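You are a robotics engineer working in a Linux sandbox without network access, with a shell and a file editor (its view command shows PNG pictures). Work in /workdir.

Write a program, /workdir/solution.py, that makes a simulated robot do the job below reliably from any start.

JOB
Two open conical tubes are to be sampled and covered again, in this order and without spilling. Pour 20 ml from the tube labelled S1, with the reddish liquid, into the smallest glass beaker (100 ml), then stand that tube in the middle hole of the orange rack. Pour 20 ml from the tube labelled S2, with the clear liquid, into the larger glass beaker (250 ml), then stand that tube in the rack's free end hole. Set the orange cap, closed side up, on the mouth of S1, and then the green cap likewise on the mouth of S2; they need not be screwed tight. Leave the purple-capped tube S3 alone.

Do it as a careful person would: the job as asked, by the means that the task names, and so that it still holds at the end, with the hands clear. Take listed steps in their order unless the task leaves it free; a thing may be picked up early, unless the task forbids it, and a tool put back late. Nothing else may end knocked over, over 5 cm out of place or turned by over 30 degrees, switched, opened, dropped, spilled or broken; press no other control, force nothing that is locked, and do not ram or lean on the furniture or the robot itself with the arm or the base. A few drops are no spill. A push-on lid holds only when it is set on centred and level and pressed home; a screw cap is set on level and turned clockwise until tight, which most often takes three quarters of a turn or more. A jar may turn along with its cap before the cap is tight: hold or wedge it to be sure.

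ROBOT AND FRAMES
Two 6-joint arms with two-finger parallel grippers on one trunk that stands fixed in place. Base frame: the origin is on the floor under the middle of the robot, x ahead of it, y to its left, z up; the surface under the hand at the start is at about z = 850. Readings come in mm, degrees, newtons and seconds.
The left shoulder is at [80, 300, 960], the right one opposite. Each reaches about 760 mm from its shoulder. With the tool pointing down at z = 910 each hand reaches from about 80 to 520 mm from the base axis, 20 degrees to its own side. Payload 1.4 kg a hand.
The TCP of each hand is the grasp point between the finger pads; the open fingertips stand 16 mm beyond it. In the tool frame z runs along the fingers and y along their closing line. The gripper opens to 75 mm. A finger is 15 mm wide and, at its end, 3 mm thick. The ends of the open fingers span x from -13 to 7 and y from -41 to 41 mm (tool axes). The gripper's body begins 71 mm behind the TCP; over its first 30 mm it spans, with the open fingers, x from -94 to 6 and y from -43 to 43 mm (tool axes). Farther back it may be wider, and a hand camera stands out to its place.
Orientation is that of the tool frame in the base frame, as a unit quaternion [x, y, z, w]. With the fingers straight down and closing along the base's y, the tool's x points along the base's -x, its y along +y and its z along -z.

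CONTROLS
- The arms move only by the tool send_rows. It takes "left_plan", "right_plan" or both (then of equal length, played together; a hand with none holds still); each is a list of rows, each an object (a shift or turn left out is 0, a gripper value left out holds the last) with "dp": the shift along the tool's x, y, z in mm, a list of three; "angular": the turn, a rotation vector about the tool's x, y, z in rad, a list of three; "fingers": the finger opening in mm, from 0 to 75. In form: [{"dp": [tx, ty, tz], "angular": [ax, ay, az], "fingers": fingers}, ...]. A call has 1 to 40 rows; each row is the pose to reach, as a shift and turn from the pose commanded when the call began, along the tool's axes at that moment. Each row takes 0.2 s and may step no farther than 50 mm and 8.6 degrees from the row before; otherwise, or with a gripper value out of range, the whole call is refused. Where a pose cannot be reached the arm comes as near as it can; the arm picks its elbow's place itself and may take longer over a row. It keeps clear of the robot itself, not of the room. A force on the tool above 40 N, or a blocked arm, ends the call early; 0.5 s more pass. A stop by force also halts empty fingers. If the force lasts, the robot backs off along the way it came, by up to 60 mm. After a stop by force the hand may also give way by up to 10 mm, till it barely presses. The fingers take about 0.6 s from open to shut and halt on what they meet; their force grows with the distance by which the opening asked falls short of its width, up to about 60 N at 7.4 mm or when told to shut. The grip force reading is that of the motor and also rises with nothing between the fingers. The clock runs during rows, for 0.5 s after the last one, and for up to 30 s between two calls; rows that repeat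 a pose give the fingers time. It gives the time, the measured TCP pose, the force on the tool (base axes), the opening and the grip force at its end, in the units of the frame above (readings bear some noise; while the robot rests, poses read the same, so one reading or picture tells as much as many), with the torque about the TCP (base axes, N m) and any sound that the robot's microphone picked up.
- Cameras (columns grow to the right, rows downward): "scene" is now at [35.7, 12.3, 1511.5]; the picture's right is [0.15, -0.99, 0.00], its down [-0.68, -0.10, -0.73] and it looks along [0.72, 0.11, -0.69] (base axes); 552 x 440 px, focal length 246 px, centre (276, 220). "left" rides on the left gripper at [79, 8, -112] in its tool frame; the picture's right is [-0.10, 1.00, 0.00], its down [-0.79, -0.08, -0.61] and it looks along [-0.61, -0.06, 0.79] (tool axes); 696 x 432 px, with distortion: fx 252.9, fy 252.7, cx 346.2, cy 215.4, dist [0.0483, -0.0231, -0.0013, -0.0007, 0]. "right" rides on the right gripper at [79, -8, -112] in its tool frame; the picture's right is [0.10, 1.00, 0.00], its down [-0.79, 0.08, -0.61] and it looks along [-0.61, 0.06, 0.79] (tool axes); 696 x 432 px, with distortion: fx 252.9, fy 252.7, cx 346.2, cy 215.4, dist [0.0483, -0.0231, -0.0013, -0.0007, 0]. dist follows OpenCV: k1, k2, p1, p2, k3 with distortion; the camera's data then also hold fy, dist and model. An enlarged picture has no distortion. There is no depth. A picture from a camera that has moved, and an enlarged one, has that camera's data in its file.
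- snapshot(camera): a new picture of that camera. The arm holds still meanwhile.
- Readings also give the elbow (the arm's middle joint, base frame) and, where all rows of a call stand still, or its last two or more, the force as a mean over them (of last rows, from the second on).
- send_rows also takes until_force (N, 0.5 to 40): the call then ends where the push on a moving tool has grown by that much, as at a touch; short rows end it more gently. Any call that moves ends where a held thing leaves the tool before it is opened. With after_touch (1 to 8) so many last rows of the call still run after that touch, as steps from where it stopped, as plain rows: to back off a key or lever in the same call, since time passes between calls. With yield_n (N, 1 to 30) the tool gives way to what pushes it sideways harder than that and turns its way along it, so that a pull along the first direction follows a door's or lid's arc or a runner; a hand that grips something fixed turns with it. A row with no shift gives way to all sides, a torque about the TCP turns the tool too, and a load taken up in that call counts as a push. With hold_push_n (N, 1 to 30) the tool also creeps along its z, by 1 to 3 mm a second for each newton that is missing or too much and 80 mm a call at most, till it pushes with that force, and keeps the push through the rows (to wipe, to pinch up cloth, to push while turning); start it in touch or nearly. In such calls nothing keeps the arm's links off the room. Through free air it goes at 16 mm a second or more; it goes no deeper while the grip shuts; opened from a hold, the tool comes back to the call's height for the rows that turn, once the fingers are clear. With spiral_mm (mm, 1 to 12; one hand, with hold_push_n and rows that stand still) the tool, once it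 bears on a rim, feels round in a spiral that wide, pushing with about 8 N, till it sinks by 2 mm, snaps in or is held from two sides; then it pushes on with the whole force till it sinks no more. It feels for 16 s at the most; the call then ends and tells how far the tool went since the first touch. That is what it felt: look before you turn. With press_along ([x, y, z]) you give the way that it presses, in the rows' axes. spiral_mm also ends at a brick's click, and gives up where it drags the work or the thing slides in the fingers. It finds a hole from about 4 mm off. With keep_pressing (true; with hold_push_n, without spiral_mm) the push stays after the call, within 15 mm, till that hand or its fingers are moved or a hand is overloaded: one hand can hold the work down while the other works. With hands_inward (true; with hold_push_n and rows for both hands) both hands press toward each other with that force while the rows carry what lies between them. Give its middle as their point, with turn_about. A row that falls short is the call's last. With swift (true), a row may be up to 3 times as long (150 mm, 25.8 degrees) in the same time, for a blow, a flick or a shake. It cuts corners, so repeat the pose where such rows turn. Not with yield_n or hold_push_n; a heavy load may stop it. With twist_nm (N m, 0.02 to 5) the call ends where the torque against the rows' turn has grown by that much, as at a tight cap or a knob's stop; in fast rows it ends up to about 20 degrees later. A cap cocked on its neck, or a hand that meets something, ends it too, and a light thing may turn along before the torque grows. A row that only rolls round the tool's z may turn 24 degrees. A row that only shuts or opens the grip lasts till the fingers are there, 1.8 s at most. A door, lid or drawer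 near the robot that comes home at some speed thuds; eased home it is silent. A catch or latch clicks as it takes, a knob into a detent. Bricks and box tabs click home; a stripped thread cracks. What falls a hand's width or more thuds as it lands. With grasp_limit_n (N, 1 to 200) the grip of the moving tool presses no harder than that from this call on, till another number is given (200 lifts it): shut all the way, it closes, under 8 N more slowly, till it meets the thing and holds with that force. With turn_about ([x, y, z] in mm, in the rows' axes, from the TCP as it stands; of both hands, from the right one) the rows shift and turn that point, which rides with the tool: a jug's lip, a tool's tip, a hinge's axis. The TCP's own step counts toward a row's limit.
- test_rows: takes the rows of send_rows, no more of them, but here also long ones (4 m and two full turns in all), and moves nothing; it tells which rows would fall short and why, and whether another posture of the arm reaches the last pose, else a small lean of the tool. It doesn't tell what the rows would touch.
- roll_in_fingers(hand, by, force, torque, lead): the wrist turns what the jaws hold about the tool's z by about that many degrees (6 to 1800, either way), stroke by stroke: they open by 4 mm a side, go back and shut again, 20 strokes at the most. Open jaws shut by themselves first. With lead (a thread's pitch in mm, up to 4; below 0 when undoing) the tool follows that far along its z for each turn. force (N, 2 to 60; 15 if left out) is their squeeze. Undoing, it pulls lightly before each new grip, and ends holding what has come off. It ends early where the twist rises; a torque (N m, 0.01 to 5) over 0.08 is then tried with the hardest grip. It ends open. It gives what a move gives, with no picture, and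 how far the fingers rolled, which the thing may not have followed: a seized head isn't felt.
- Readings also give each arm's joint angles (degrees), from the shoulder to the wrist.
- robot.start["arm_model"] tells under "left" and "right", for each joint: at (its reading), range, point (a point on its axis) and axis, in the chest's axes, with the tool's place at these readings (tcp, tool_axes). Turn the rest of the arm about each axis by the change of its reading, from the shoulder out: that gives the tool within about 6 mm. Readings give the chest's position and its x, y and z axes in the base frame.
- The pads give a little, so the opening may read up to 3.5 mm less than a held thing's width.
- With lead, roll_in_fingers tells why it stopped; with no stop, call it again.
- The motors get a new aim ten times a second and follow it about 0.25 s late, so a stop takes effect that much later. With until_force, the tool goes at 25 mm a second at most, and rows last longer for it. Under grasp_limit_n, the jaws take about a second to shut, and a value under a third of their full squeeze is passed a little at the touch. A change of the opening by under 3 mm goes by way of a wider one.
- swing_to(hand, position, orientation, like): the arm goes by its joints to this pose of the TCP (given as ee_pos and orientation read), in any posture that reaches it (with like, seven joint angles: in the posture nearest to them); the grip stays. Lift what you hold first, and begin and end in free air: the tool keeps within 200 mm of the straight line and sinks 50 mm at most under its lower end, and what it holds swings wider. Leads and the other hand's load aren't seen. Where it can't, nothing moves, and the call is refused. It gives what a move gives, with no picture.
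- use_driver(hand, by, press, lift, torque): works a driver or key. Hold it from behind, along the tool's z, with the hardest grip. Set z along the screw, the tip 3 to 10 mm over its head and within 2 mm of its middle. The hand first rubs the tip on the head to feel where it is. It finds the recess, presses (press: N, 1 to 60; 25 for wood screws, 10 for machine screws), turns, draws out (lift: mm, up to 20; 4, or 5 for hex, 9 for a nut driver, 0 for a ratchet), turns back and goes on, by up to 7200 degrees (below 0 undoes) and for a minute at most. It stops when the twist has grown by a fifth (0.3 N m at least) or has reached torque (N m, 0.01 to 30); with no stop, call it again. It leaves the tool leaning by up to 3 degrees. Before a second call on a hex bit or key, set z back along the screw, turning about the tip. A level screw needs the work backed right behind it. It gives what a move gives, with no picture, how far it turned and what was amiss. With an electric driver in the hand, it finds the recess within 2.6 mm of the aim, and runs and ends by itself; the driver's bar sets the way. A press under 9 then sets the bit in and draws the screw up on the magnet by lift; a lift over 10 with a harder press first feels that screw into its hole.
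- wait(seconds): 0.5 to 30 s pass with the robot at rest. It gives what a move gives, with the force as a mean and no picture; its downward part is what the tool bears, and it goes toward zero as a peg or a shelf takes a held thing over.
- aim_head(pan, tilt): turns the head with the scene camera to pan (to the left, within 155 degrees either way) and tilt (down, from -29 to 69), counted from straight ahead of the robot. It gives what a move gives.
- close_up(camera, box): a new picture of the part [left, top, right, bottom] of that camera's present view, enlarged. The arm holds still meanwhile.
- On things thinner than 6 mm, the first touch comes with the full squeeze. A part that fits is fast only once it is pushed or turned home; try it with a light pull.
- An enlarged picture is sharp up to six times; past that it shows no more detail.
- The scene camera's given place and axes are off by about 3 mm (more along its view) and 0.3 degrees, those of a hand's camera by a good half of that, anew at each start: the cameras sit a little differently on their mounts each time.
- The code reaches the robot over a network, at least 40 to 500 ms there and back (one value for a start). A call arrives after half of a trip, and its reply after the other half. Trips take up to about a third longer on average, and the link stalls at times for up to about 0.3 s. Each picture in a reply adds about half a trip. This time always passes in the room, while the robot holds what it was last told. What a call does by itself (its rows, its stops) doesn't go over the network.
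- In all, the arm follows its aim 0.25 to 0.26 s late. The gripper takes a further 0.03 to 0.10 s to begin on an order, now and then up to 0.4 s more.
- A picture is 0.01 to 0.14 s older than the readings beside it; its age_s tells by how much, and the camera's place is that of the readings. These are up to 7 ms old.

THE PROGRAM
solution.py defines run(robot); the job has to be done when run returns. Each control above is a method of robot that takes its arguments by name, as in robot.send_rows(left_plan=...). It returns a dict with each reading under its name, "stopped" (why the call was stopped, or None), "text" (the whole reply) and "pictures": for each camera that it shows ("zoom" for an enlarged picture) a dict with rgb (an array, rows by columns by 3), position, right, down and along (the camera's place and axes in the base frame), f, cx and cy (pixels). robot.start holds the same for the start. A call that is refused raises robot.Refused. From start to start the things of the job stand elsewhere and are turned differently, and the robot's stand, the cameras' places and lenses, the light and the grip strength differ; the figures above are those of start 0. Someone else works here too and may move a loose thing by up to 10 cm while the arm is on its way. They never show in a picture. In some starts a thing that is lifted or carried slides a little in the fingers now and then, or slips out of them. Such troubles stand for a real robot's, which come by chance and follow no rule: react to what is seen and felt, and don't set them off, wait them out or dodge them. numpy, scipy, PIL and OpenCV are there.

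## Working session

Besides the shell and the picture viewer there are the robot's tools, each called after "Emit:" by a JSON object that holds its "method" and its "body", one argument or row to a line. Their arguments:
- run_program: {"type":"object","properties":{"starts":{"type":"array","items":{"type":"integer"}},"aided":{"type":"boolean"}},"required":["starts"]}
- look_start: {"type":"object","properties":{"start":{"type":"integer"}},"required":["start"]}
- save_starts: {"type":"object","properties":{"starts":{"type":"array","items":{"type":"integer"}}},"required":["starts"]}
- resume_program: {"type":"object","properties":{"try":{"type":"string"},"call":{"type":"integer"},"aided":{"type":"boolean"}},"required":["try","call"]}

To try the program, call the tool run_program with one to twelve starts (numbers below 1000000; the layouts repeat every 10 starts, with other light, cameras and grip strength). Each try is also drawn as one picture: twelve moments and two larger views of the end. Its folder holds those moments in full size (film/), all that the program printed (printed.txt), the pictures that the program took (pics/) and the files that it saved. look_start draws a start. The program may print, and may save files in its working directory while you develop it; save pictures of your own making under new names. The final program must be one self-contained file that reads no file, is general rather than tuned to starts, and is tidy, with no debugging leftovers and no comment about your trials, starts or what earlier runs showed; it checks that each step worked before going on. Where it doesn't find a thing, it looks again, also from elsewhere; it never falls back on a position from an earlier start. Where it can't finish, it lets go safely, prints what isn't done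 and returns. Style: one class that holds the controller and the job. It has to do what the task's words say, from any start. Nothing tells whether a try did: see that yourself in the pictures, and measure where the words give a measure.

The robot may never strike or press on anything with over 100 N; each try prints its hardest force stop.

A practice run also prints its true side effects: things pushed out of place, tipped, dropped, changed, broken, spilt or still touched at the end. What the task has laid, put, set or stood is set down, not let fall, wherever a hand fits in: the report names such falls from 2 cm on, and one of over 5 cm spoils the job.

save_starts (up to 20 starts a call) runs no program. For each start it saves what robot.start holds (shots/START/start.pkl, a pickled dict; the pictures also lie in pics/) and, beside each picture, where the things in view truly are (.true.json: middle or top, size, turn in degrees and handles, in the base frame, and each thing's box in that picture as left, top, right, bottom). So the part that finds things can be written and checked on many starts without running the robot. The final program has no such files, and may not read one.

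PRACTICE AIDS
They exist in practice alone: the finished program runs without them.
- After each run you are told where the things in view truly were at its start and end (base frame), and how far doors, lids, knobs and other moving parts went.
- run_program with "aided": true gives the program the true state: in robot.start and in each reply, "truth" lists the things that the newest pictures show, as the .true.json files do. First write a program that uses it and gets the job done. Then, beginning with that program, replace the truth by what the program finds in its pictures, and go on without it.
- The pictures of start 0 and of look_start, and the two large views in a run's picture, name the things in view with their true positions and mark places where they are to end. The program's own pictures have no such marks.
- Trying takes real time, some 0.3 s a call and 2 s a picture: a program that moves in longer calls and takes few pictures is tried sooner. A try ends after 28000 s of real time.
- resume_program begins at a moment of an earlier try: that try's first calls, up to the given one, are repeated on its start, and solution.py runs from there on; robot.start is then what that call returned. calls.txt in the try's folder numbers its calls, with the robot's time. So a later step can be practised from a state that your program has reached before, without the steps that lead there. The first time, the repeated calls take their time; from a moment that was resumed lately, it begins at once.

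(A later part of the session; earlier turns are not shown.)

View /workdir/tmp/m.png

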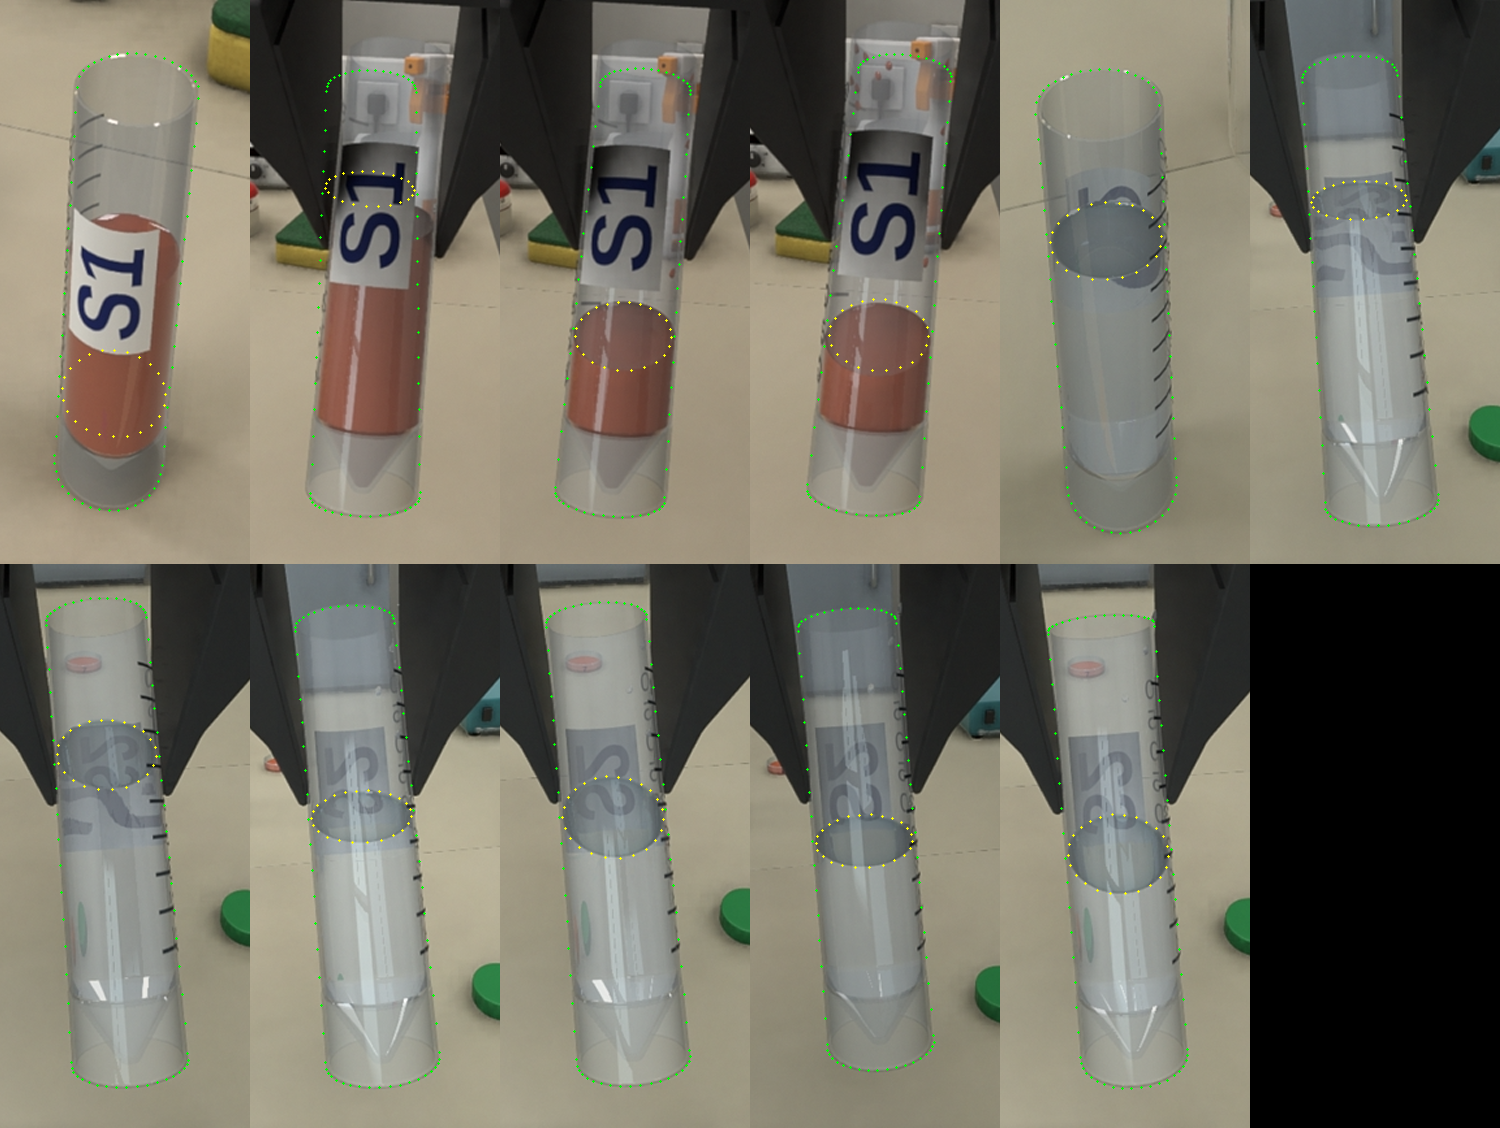

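```bash
cd /workdir && ls && cat b.sh && wc -l dev/*
```

```text
b.sh
build.sh
dev
old
pics
runs
shots
solution.py
start0
tmp
#!/bin/bash
./build.sh p1_geom.py p2_vision.py p2c_glass.py p2b_plan.py p3_arm.py p4_plan.py p5_job.py "$@"; python3 -c "import solution"
   64 dev/dbg.py
   15 dev/e1.py
   10 dev/e2.py
   39 dev/e3.py
   57 dev/e4.py
   97 dev/e5.py
   95 dev/e6.py
   20 dev/e7.py
   12 dev/e8.py
   35 dev/explib.py
   38 dev/kin.py
  146 dev/p1_geom.py
  185 dev/p2_vision.py
   87 dev/p2b_plan.py
  126 dev/p2c_glass.py
  260 dev/p3_arm.py
   61 dev/p4_plan.py
  233 dev/p5_job.py
  135 dev/vis0.py
 1715 total
```

```bash
cd /workdir && cat dev/p1_geom.py dev/p2_vision.py
```

```text
from types import SimpleNamespace

import cv2
import numpy as np
from scipy.ndimage import gaussian_filter1d
from scipy.spatial.transform import Rotation

X, Y, Z = np.eye(3)
BENCH = 850.0
WORK_AREA = np.array([[300.0, -420.0], [790.0, 420.0]])
SIDE, OTHER = {"left": 1, "right": -1}, {"left": "right", "right": "left"}

# The arm. Joint angles are in degrees and counted for both arms as for the right one.
PAN, SHOULDER, PITCH, ROLL = 0, 1, 3, 5
JOINT_MIN = np.array([-140, -88, 2, -88, 2, -118.0])
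JOINT_MAX = np.array([140, 118, 175, 88, 178, 118.0])
UPPER_ARM, FOREARM, WRIST = 264.0, np.array([245.0, 0, 60]), 74.0
TCP_FROM_WRIST = np.array([44.0, 0, 166.3])
TOOL_AHEAD = np.array([[0, 0, 1], [0, 1, 0], [-1, 0, 0.0]])
FRICTION = np.array([0.25, 0.6, 0.55, 0.35, 0.3, 0.3])
BACKLASH = np.array([0.42, 0.06, 0.02, 0.02, 0.25, 0.06])


# ---------------------------------------------------------------- poses (4 x 4 matrices)

def unit(v):
    return v / (np.linalg.norm(v, axis=-1, keepdims=True) + 1e-12)


def turn(axis, degrees):
    """Rotation matrices about one axis."""
    vectors = np.radians(np.asarray(degrees, float))[..., None] * unit(np.asarray(axis, float))
    return Rotation.from_rotvec(vectors.reshape(-1, 3)).as_matrix().reshape(vectors.shape + (3,))


def pose(position=(0, 0, 0), rotation=np.eye(3)):
    position, rotation = np.asarray(position, float), np.asarray(rotation, float)
    result = np.zeros(np.broadcast_shapes(position.shape[:-1], rotation.shape[:-2]) + (4, 4))
    result[..., :3, :3], result[..., :3, 3], result[..., 3, 3] = rotation, position, 1
    return result


def place(frame):
    return frame[..., :3, 3]


def inverse(frame):
    return np.linalg.inv(frame)


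def carry(frame, points):
    """Points given in a frame, in the axes that the frame is given in."""
    return np.asarray(points, float) @ np.swapaxes(frame[..., :3, :3], -1, -2) + (
        place(frame) if frame.ndim == 2 else place(frame)[..., None, :])


def shifted(frame, shift):
    return pose(shift) @ frame


def from_step(step):
    """The pose for a shift in mm and a rotation vector in degrees."""
    return pose(step[..., :3], Rotation.from_rotvec(np.radians(step[..., 3:])).as_matrix())


def to_step(frame):
    return np.concatenate([place(frame), np.degrees(Rotation.from_matrix(frame[..., :3, :3]).as_rotvec())], -1)


def upright(frame):
    """The same pose, turned by as little as makes its z point up."""
    return pose(place(frame), Rotation.align_vectors([Z], [frame[:3, 2]])[0].as_matrix() @ frame[:3, :3])


def lean(frame):
    return np.degrees(np.arccos(min(1, frame[2, 2])))


def heading(yaw, pitch, roll=0.0):
    """Tool orientation with the fingers turned left by yaw and down by pitch."""
    return turn(Z, yaw) @ turn(Y, pitch) @ turn(X, roll) @ TOOL_AHEAD


def between(start, end, mm, degrees):
    """Poses on the straight way from start to end, eased at both ends, in steps no longer than given."""
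    shift = place(end) - place(start)
    spin = to_step(inverse(start) @ end)[3:]
    steps = max(np.linalg.norm(shift) / mm, np.linalg.norm(spin) / degrees)
    count = int(np.ceil(steps)) + (2 if steps > 1.5 else 0)
    speed = np.minimum(1, np.minimum(np.arange(count) + 0.5, np.arange(count)[::-1] + 0.5) / 2) if count else np.ones(1)
    share = (np.cumsum(speed) / speed.sum())[:, None]
    return pose(place(start) + share * shift,
                start[:3, :3] @ Rotation.from_rotvec(np.radians(share * spin)).as_matrix())


# ---------------------------------------------------------------- kinematics

def arm_base(hand):
    return np.array([60.0, 300.0 * SIDE[hand], 960.0])


def tool_pose(hand, q):
    q = np.asarray(q, float)
    axes = turn(Z, q[..., 0])
    point = arm_base(hand) + 20 * axes[..., 0]
    axes = axes @ turn(Y, q[..., 1])
    point = point + UPPER_ARM * axes[..., 2]
    axes = axes @ turn(Y, q[..., 2] - 90)
    point = point + axes @ FOREARM
    axes = axes @ turn(Y, q[..., 3])
    point = point + WRIST * axes[..., 0]
    axes = axes @ turn(Z, 90 - q[..., 4]) @ turn(X, q[..., 5]) @ TOOL_AHEAD
    return pose(point + axes @ TCP_FROM_WRIST, axes)


def joint_angles(hand, tool):
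    """The elbow-up joint angles for tool poses; not a number where they are too far away."""
    wrist = place(tool) - tool[..., :3, :3] @ TCP_FROM_WRIST - arm_base(hand)
    pan = np.arctan2(wrist[..., 1], wrist[..., 0])
    axes = turn(Z, -np.degrees(pan)) @ tool[..., :3, :3] @ TOOL_AHEAD.T
    yaw = np.arcsin(np.clip(axes[..., 1, 0], -1, 1))
    pitch = np.arctan2(-axes[..., 2, 0], axes[..., 0, 0])
    roll = np.arctan2(-axes[..., 1, 2], axes[..., 1, 1])
    out = np.hypot(wrist[..., 0], wrist[..., 1]) - 20 - WRIST * np.cos(pitch)
    up = wrist[..., 2] + WRIST * np.sin(pitch)
    forearm = np.linalg.norm(FOREARM)
    cosine = (out ** 2 + up ** 2 - UPPER_ARM ** 2 - forearm ** 2) / (2 * UPPER_ARM * forearm)
    bend = np.arccos(np.where(np.abs(cosine) < 1, cosine, np.nan))
    shoulder = np.arctan2(out, up) - np.arctan2(forearm * np.sin(bend), UPPER_ARM + forearm * np.cos(bend))
    elbow = bend + np.arctan2(FOREARM[2], FOREARM[0])
    return np.degrees(np.stack([pan, shoulder, elbow, pitch - shoulder - elbow + np.pi / 2, np.pi / 2 - yaw, roll], -1))


def joint_room(q):
    """Degrees left to the nearest joint limit or to the stretched elbow."""
    room = np.minimum(q - JOINT_MIN, JOINT_MAX - q).min(-1)
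    return np.nan_to_num(np.minimum(room, (q[..., 2] - 26) / 2), nan=-90)


def sag(q):
    """How far the joints give under the arm's weight, beyond what their motors read."""
    upper, fore, wrist = np.radians([q[..., 1], q[..., 1] + q[..., 2] - 90, q[..., 1] + q[..., 2] + q[..., 3] - 90])
    give = np.zeros(q.shape)
    give[..., 1] = 0.43 * np.sin(upper) + 0.24 * np.cos(fore)
    give[..., 3] = 0.55 * np.cos(wrist)
    return give


# ---------------------------------------------------------------- pictures

def make_view(picture, bench=None):
    """A picture with its camera: frame has the picture's right, down and along as its axes."""
    left, _, right = np.linalg.svd(np.column_stack([picture["right"], picture["down"], picture["along"]]))
    rgb = picture["rgb"].astype(np.float32)
    return SimpleNamespace(
        rgb=rgb, bench=bench_colour(rgb) if bench is None else bench, blurs={},
        frame=pose(picture["position"], left @ right), focal=np.array([picture["f"], picture.get("fy", picture["f"])]),
        centre=np.array([picture["cx"], picture["cy"]]) - 0.5, distortion=np.array(picture.get("dist", np.zeros(5)), float))


def bench_colour(rgb):
    hue, saturation, value = np.moveaxis(cv2.cvtColor(rgb / 255, cv2.COLOR_RGB2HSV), -1, 0)
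    beige = (hue > 20) & (hue < 110) & (saturation > 0.08) & (saturation < 0.45) & (value > 0.45)
    return np.median(rgb[beige] if beige.any() else rgb.reshape(-1, 3), 0)


def blurred(view, blur):
    """The logarithm of a picture's colours relative to the bench's, blurred."""
    if blur not in view.blurs:
        view.blurs[blur] = np.log((cv2.GaussianBlur(view.rgb, (0, 0), blur) + 10) / (view.bench + 10))
    return view.blurs[blur]


def project(view, points):
    local = (np.asarray(points, float) - place(view.frame)) @ view.frame[:3, :3]
    depth = np.maximum(local[..., 2], 1e-3)
    x, y = np.clip(local[..., 0] / depth, -1.8, 1.8), np.clip(local[..., 1] / depth, -1.3, 1.3)
    if view.distortion.any():
        k1, k2, p1, p2, k3 = view.distortion
        r2 = x * x + y * y
        gain = 1 + r2 * (k1 + r2 * (k2 + r2 * k3))
        x, y = x * gain + 2 * p1 * x * y + p2 * (r2 + 2 * x * x), y * gain + p1 * (r2 + 2 * y * y) + 2 * p2 * x * y
    return np.stack([x, y], -1) * view.focal + view.centre


def rays(view, pixels):
    flat = (np.asarray(pixels, float) - view.centre) / view.focal
    if view.distortion.any():
        flat = cv2.undistortPoints(flat.reshape(-1, 1, 2), np.eye(3), view.distortion).reshape(flat.shape)
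    return unit(np.concatenate([flat, np.ones(flat.shape[:-1] + (1,))], -1) @ view.frame[:3, :3].T)


def at_height(view, pixels, height):
    """Where the sight lines of pixels meet a level plane."""
    lines = rays(view, pixels)
    return place(view.frame) + lines * ((height - place(view.frame)[2]) / np.minimum(lines[..., 2:], -1e-3))


def in_view(view, pixels, margin=3):
    return ((pixels > margin) & (pixels < np.array(view.rgb.shape[1::-1]) - 1 - margin)).all(-1)


def sample(image, pixels):
    grid = np.ascontiguousarray(pixels.reshape(-1, pixels.shape[-2], 2), np.float32)
    values = cv2.remap(image, grid, None, cv2.INTER_LINEAR, borderMode=cv2.BORDER_REPLICATE)
    return values.reshape(pixels.shape[:-1] + image.shape[2:])


def joined(curves):
    return tuple(np.concatenate(part) for part in zip(*curves))


def box(low, high):
    return np.array([(x, y, z) for x in (low[0], high[0]) for y in (low[1], high[1]) for z in (low[2], high[2])], float)


# ---------------------------------------------------------------- the rack, which also serves as a gauge

RACK_HOLES = np.array([-84.0, -42, 0, 42, 84])
RACK_TOP, RACK_UNDER, RACK_FLOOR, HOLE_RADIUS = 54.3, 50.1, 3.8, 15.5
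RACK_BOARDS = [((-36, -110, 0), (36, 110, RACK_FLOOR)), ((-30, -110, 0), (30, -106, RACK_TOP)),
               ((-30, 106, 0), (30, 110, RACK_TOP)), ((-30, -110, RACK_UNDER), (30, 110, RACK_TOP))]


def orange(colours):
    """How orange colours are that are given relative to the bench's."""
    return colours[..., 0] - colours[..., 2]


def rack_edges():
    """Points on the rack's edges, and the edges' directions there."""
    def line(start, end, spacing):
        run = np.subtract(end, start)
        count = int(np.linalg.norm(run) / spacing)
        return start + run * ((np.arange(count) + 0.5) / count)[:, None], np.tile(unit(run), (count, 1))

    out = turn(Z, np.arange(0, 360, 15)) @ X
    curves = [(HOLE_RADIUS * out + [0, hole, z], np.cross(Z, out)) for hole in RACK_HOLES for z in (RACK_UNDER, RACK_TOP)]
    for s in (-1, 1):
        curves += [line((s * x, -108, z), (s * x, 108, z), 5)
                   for x, z in ((36, 0), (36, RACK_FLOOR), (30, RACK_UNDER), (30, RACK_TOP))]
        curves += [line((s * 30, y, 6), (s * 30, y, 48), 4) for y in (-110, -106, 106, 110)]
        curves += [line((-x, s * 110, z), (x, s * 110, z), 4) for x, z in ((34, 0), (28, RACK_TOP))]
    return joined(curves)


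def hits_rack(eye, lines):
    hit = []
    for low, high in RACK_BOARDS:
        a, b = (low - eye) / (lines + 1e-12), (high - eye) / (lines + 1e-12)
        enter, leave = np.minimum(a, b).max(-1), np.maximum(a, b).min(-1)
        hit.append((enter < leave) & (enter > 0))
    ends = [eye + lines * along[..., None] for along in (enter, leave)]
    for hole in RACK_HOLES:
        hit[-1] &= ~np.all([np.hypot(end[..., 0], end[..., 1] - hole) < HOLE_RADIUS for end in ends], 0)
    return np.any(hit, 0)


def rack_outline(view, frame):
    """The edge points that lie on the rack's outline in a view, their pixels and outward normals there."""
    eye = carry(inverse(frame), place(view.frame))
    points, tangents = rack_edges()
    pixels = project(view, carry(frame, points))
    normals = unit(project(view, carry(frame, points + 0.2 * tangents)) - pixels)[:, ::-1] * [1, -1]
    scale = view.focal[0] / np.linalg.norm(eye - points, axis=1, keepdims=True)
    hit = [hits_rack(eye, rays(view, pixels + mm * scale * normals) @ frame[:3, :3]) for mm in (-1.8, -0.35, 0.35, 1.8)]
    keep = (hit[0] == hit[1]) & (hit[2] == hit[3]) & (hit[1] != hit[2]) & in_view(view, pixels)
    keep &= (carry(frame, points) - place(view.frame)) @ view.frame[:3, 2] > 20
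    return points[keep], pixels[keep], (normals * np.where(hit[1], 1, -1)[:, None])[keep]


def orange_edges(view, pixels, normals, reach):
    """How far along each normal orange gives way to a pale background, and whether it does."""
    offsets = np.arange(-reach - 4, reach + 4.01, 0.5)
    profiles = sample(view.rgb, pixels[:, None] + normals[:, None] * offsets[:, None]) / view.bench
    beyond = profiles[:, np.minimum(np.arange(len(offsets)) + 6, len(offsets) - 1)]
    fall = -gaussian_filter1d(orange(profiles), 1.5, axis=1, order=1) * ((orange(beyond) < 0.25) & (beyond[..., 1] > 0.42))
    best = 8 + fall[:, 8:-8].argmax(1)
    before, peak, after = (fall[np.arange(len(best)), best + k] for k in (-1, 0, 1))
    fine = np.clip(0.5 * (before - after) / np.minimum(before - 2 * peak + after, -1e-8), -1, 1)
    return offsets[best] + 0.5 * fine, (peak > 0.025) & (before <= peak) & (after <= peak)


def fit_rack(view, guess, spread, reach):
    """Moves the rack from a guessed pose until its outline lies on the picture's edges.

    spread is the guess's uncertainty in the rack's axes (mm, degrees), reach the first search width
    in pixels. Gives the pose and the weight of the evidence for it, or None if the rack is not there.
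    """
    frame, prior = guess, np.diag(1 / np.array(spread, float) ** 2)
    for width in np.geomspace(reach, 2, 6).round():
        points, pixels, normals = rack_outline(view, frame)
        if len(points) < 30:
            return None
        offsets, found = orange_edges(view, pixels, normals, width)
        points, normals, targets = points[found], normals[found], (pixels + normals * offsets[:, None])[found]
        for _ in range(3):
            miss, *nudged = (((project(view, carry(frame @ from_step(step), points)) - targets) * normals).sum(1)
                             for step in 0.01 * np.eye(7, 6, -1))
            slopes = (np.array(nudged) - miss).T / 0.01
            weighted = slopes.T / (1 + (4 * miss / width) ** 2) / (0.3 * width) ** 2
            pull = weighted @ miss + prior @ to_step(inverse(guess) @ frame)
            frame = frame @ from_step(-np.linalg.solve(weighted @ slopes + prior, pull))
    count = int((np.abs(miss) < 0.6 + view.focal[0] / 700).sum())
    fit = SimpleNamespace(frame=frame, weight=weighted @ slopes, count=count, share=count / len(found))
    return fit if count >= 30 and fit.share >= 0.3 else None


def swivel_onto_rack(view, frame, degrees):
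    """The rack's pose after the swivel about the camera that best lays it on the orange in the picture."""
    points, _, normals = rack_outline(view, frame)
    if not len(points):
        return frame
    mask = cv2.GaussianBlur((orange(view.rgb / view.bench) > 0.4).astype(np.float32), (0, 0), 2.5)
    steps = np.arange(-degrees, degrees + 0.1, 0.8)
    turns = np.stack(np.meshgrid(steps, steps, steps[::4]), -1).reshape(-1, 3)
    frames = view.frame @ from_step(np.hstack([0 * turns, turns])) @ inverse(view.frame) @ frame
    pixels = project(view, carry(frames, points))
    return frames[(sample(mask, pixels - 3 * normals) - sample(mask, pixels + 3 * normals)).sum(1).argmax()]


def rough_rack(view):
    """The pose of the largest orange patch on the bench, with its y along the patch, or None."""
    mask = (orange(view.rgb / view.bench) > 0.5).astype(np.uint8)
    _, labels = cv2.connectedComponents(cv2.morphologyEx(mask, cv2.MORPH_CLOSE, np.ones((3, 3))))
    spots = at_height(view, np.argwhere(mask)[:, ::-1], BENCH + 0.7 * RACK_TOP)[:, :2] if mask.any() else np.zeros((0, 2))
    labels = labels[mask > 0] * ((spots > WORK_AREA[0]) & (spots < WORK_AREA[1])).all(1)
    if np.count_nonzero(labels) < 100:
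        return None
    middle, size, angle = cv2.minAreaRect(spots[labels == np.bincount(labels[labels > 0]).argmax()].astype(np.float32))
    return pose((*middle, BENCH), turn(Z, angle + 90 * (size[0] > size[1])))
```

```bash
cd /workdir && cat dev/p2c_glass.py dev/p2b_plan.py
```

```text
# ---------------------------------------------------------------- finding round things

TUBE_RADIUS, TUBE_HEIGHT, BORE = 14.0, 113.0, 13.2
CAP_RADIUS, CAP_HEIGHT = 17.4, 11.6

# Ways in which a thing's pose is searched: shifts in mm and turns in degrees, in its own axes.
SLIDE, SHIFT = np.eye(6)[:2], np.eye(6)[:3]
FREE = np.eye(6)[:5]


def arc(eye, radius, height, first, last, count, up):
    """Points, tangents and outward directions on a ring, between two angles counted from the eye's side."""
    angles = np.arctan2(eye[1], eye[0]) + np.radians(np.linspace(first, last, count))
    out = np.column_stack([np.cos(angles), np.sin(angles), np.zeros(count)])
    return radius * out + height * Z, np.cross(Z, out), np.tile(up * Z, (count, 1))


def sides(eye, radius, low, high, count):
    """The same for the two lines along which a cylinder turns away from the eye."""
    spread = np.degrees(np.arccos(min(1, radius / np.hypot(eye[0], eye[1]))))
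    feet = np.repeat(arc(eye, radius, 0, -spread, spread, 2, 0)[0], count, 0)
    return feet + np.tile(np.linspace(low, high, count), 2)[:, None] * Z, np.tile(Z, (2 * count, 1)), unit(feet)


def cylinder(eye, radius, low, high, count):
    """The outline of a cylinder, with about count points on each of its four parts."""
    far, near = (100, 260), (-80, 80)
    return joined([arc(eye, radius, high, *(far if eye[2] > high else near), count, 1),
                   arc(eye, radius, low, *(near if eye[2] > low else far), count, -1),
                   sides(eye, radius, low + 1, high - 1, int(np.clip(count * (high - low) / (3 * radius), 4, count)))])


def plastic_contrast(inside, _on, outside):
    return ((inside - outside) @ np.array([[-1, 0], [0, -1.6], [1, 1]], np.float32)).max(-1) / 0.08


def glass_contrast(inside, on, outside):
    return (np.minimum(inside, outside) - on).mean(-1) / 0.04


def tube_shape(red):
    def body(colours):
        redness = colours[..., 0] - colours[..., 1]
        return (redness > 0.3) if red else (redness < 0.1) & (colours[..., 2] - colours[..., 0] > 0.05)
    return SimpleNamespace(radius=TUBE_RADIUS, height=TUBE_HEIGHT, contrast=plastic_contrast, body=body, body_heights=(20, 28),
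                           edges=lambda eye: cylinder(eye, TUBE_RADIUS, 0, TUBE_HEIGHT, 18))


def cap_shape(tint):
    tint = np.array(tint, np.float32)
    return SimpleNamespace(radius=CAP_RADIUS, height=CAP_HEIGHT, body_heights=(6, 11), body=lambda colours: colours @ tint > 0.45,
                           contrast=lambda inside, _on, outside: (inside - outside) @ tint / 0.5,
                           edges=lambda eye: cylinder(eye, CAP_RADIUS, 0, CAP_HEIGHT, 22))


def beaker_shape(radius, height):
    return SimpleNamespace(radius=radius + 1, height=height, contrast=glass_contrast, body_heights=(1.1 * height, 1.3 * height),
                           body=lambda colours: (np.ptp(colours, axis=-1) < 0.2) & (colours[..., 1] > -0.6),
                           edges=lambda eye: arc(eye, radius, height, -115, 115, 50, 1))


SHAPES = {"S1": tube_shape(True), "S2": tube_shape(False),
          "small beaker": beaker_shape(26.4, 70.5), "large beaker": beaker_shape(36.4, 95.5),
          "orange cap": cap_shape((1.2, -0.6, -0.6)), "green cap": cap_shape((-1, 1, 0))}
PURPLE_CAP = cap_shape((0, -1, 1))
TUBE_TOP = SimpleNamespace(radius=TUBE_RADIUS, height=TUBE_HEIGHT, contrast=plastic_contrast,
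                           edges=lambda eye: sides(eye, TUBE_RADIUS, 60, TUBE_HEIGHT - 6, 24))


def extent(shape, frame):
    return carry(frame, box((-shape.radius, -shape.radius, 0), (shape.radius, shape.radius, shape.height)))


def match(view, shape, frames, mm):
    """For each pose of a shape, how well the picture bears it out to within some mm, up to 1."""
    eye = carry(inverse(frames[len(frames) // 2]), place(view.frame))
    blur = round(float(np.clip(max(mm, 0.25) * view.focal[0] / np.linalg.norm(eye), 0.9, 8)), 1)
    points, tangents, outward = shape.edges(eye)
    pixels, ahead, beyond = (project(view, carry(frames, points + 0.1 * way)) for way in (0, tangents, outward))
    normals = unit(ahead - pixels)[..., ::-1] * [1, -1]
    normals *= np.sign((normals * (beyond - pixels)).sum(-1, keepdims=True)) * 1.5 * blur
    evidence = np.tanh(shape.contrast(*(sample(blurred(view, blur), pixels + k * normals) for k in (-1, 0, 1))))
    return (np.maximum(evidence, -0.3) * in_view(view, pixels)).mean(-1)


def home_in(views, shape, frame, ways, reach):
    """Searches round a pose along some ways (steps of about 1 mm), coarsely first. Gives the best pose and its match."""
    step = max(reach / {1: 12, 2: 12, 3: 6}.get(len(ways), 2), 0.4)
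    while True:
        offsets = np.arange(-round(reach / step), round(reach / step) + 1) * step
        frames = frame @ from_step(np.stack(np.meshgrid(*[offsets] * len(ways)), -1).reshape(-1, len(ways)) @ ways)
        scores = np.mean([match(view, shape, frames, 0.6 * step) for view in views], 0)
        frame = frames[scores.argmax()]
        if step < 0.1:
            return frame, scores.max()
        reach, step = step * (1.5 if len(ways) < 4 else 1), step / 2


def search(view, shape, taken):
    """The best place for a shape standing on the bench, of those that are not taken, and its match."""
    spots = np.mgrid[slice(*WORK_AREA[:, 0], 4), slice(*WORK_AREA[:, 1], 4), BENCH:BENCH + 1].reshape(3, -1).T
    spots = spots[in_view(view, project(view, spots + 0.7 * shape.height * Z), 10) & ~taken(spots)]
    if not len(spots):
        return pose(), 0.0
    spots = spots[np.argsort(np.linalg.norm(place(view.frame) - spots, axis=1))]
    away = place(view.frame) - spots
    frames = pose(spots, turn(Z, np.degrees(np.arctan2(away[:, 1], away[:, 0]))))
    body = np.vstack([arc(X, 0.9 * shape.radius, z, -40, 40, 5, 0)[0] for z in shape.body_heights])
    coloured = 0.25 + 0.75 * shape.body(sample(blurred(view, 1), project(view, carry(frames, body)))).mean(-1)
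    scores = coloured * np.concatenate([match(view, shape, part, 2) for part in np.array_split(frames, 1 + len(frames) // 1000)])
    best = [(*home_in([view], shape, pose(spots[i]), SLIDE, 4), coloured[i]) for i in np.argsort(scores)[-6:]]
    return max(((frame, score * colour) for frame, score, colour in best), key=lambda found: found[1])


def liquid_level(view, frame, low, high):
    """The height on a tube's axis of the liquid's surface, which shows as a darker oval, and how plain it is."""
    out = turn(Z, np.arange(0, 360, 5)) @ X
    out -= np.outer(out @ frame[2, :3] / frame[2, 2], Z)
    surface = SimpleNamespace(edges=lambda eye: (BORE * out, np.roll(out, 1, 0) - np.roll(out, -1, 0), out),
                              contrast=lambda inside, _on, outside: (outside - inside)[..., 1] / 0.12)
    levels = np.arange(low, high, 0.1)
    scores = match(view, surface, frame @ pose(levels[:, None] * Z), 0.5)
    best = scores.argmax()
    return levels[best], scores[best], scores[np.abs(levels - levels[best]) > 3].max()


# ---------------------------------------------------------------- room for the arm

TRAVEL, GRIP_HEIGHT = 1065.0, 72.0


def at_travel(tool):
    return shifted(tool, (TRAVEL - place(tool)[2]) * Z)


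def hand_balls(hand, opening):
    """Balls (x, y, z, radius, in the tool frame) that cover the fingers, the gripper and its camera."""
    balls = [(x, y, -80, 10) for x in np.linspace(-86, -2, 6) for y in np.linspace(-33, 33, 5)]
    balls += [(-44, 0, z, 31) for z in (-105, -135)] + [(-84, 0, -102, 16), (79, 8 * SIDE[hand], -112, 19)]
    balls += [(x, 6 * SIDE[hand], -122, 12) for x in (0, 20, 40, 58)]
    for s in (-1, 1):
        for z, thick in ((13, 2), (2, 3.5), (-10, 6), (-23, 8.5), (-36, 11), (-50, 13), (-64, 13)):
            far = -78 if z < -55 else -8 + 0.65 * (z - 16) + thick / 2
            balls += [(x, s * (opening / 2 + thick + (16 - z) / 25), z, thick + 1)
                      for x in np.linspace(far, 7 - thick, 2 + int(-far / 14))]
    return np.array(balls, float)


def tube_balls():
    return np.array([(0, 0, z, TUBE_RADIUS + 1) for z in np.linspace(8, TUBE_HEIGHT - 7, 9)])


def arm_balls(hand, tools, q):
    """Middles and radii of balls that cover the wrist and the forearm."""
    wrist = place(tools) - tools[..., :3, :3] @ TCP_FROM_WRIST
    pan, upper, pitch = (np.radians(a)[..., None] for a in (q[..., 0], q[..., 1], q[..., 1:4].sum(-1) - 90))
    out = np.cos(pan) * X + np.sin(pan) * Y
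    joint = wrist - WRIST * (np.cos(pitch) * out - np.sin(pitch) * Z)
    motor = wrist + 45 * (np.sin(pitch) * out + np.cos(pitch) * Z)
    elbow = arm_base(hand) + 20 * out + UPPER_ARM * (np.sin(upper) * out + np.cos(upper) * Z)
    middles = [wrist, motor, (wrist + joint) / 2] + [joint + share * (elbow - joint) for share in (0, 0.2, 0.4, 0.6)]
    return np.stack(middles, -2), np.array([40, 42, 45, 52, 50, 50, 50.0])


def gaps(points, posts, rack):
    """The distance from points to the nearest of the rack and some upright cylinders (x, y, radius, top)."""
    def outside(parts):
        return np.linalg.norm(np.maximum(parts, 0), axis=-1) + np.minimum(parts.max(-1), 0)

    local = (points - place(rack)) @ rack[:3, :3]
    nearest = outside(np.abs(local) - [33, 110, RACK_TOP])
    for x, y, radius, top in posts:
        across = np.hypot(points[..., 0] - x, points[..., 1] - y) - radius
        nearest = np.minimum(nearest, outside(np.stack([across, points[..., 2] - top], -1)))
    return nearest


def held_at(pitch, point, height):
    """The pose in the tool frame of an upright thing whose axis passes a point of the fingers at some height."""
    return inverse(pose(height * Z - heading(0, pitch) @ point, heading(0, pitch)))


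# How things are taken: the hold, the opening, the squeeze, and the height from which the hand comes down.
TUBE_GRIP = SimpleNamespace(hold=held_at(28, (-2, 0, 3), GRIP_HEIGHT), opening=70, force=40, above=62)
CAP_GRIP = SimpleNamespace(hold=held_at(58, (4.9, 0, 17.3), 2.2), opening=64, force=15, above=30)


def pouring_poses(hold, spot, yaw, side, tilts):
    """Tool poses that tilt a held tube, with its lip over a spot and the fingers' heading at yaw.

    side is the direction round the tube, from its x, in which it is tipped. Below the tilt at which
    pouring can begin the tube is higher, so that upright it clears everything on the bench.
    """
    tilts = np.asarray(tilts, float)
    out = turn(Z, side) @ X
    tipped = turn(np.cross(Z, out), tilts)
    fingers = tipped @ hold[2, :3]
    tipped = turn(Z, yaw - np.degrees(np.arctan2(fingers[:, 1], fingers[:, 0]))) @ tipped
    rise = np.cos(np.radians(np.minimum(tilts / 66, 1) * 90)) ** 2 * (TRAVEL + TUBE_HEIGHT - GRIP_HEIGHT - spot[2])
    lip = TUBE_RADIUS * out + TUBE_HEIGHT * Z
    flow = unit((tipped @ (out + Z)) * [1, 1, 0])
    return pose(spot + rise[:, None] * Z - 5 * flow - tipped @ lip, tipped) @ inverse(hold)


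def stream_gap(hand, hold, side):
    """How near to the fingers the stream runs when a held tube is tipped to that side."""
    out = turn(Z, side) @ X
    down = np.sin(np.radians(78)) * out - np.cos(np.radians(78)) * Z
    stream = carry(hold, TUBE_RADIUS * out + TUBE_HEIGHT * Z + np.arange(0, 60, 3)[:, None] * down)
    balls = hand_balls(hand, 2 * TUBE_RADIUS)
    return (np.linalg.norm(stream[:, None] - balls[:, :3], axis=-1) - balls[:, 3]).min()
```

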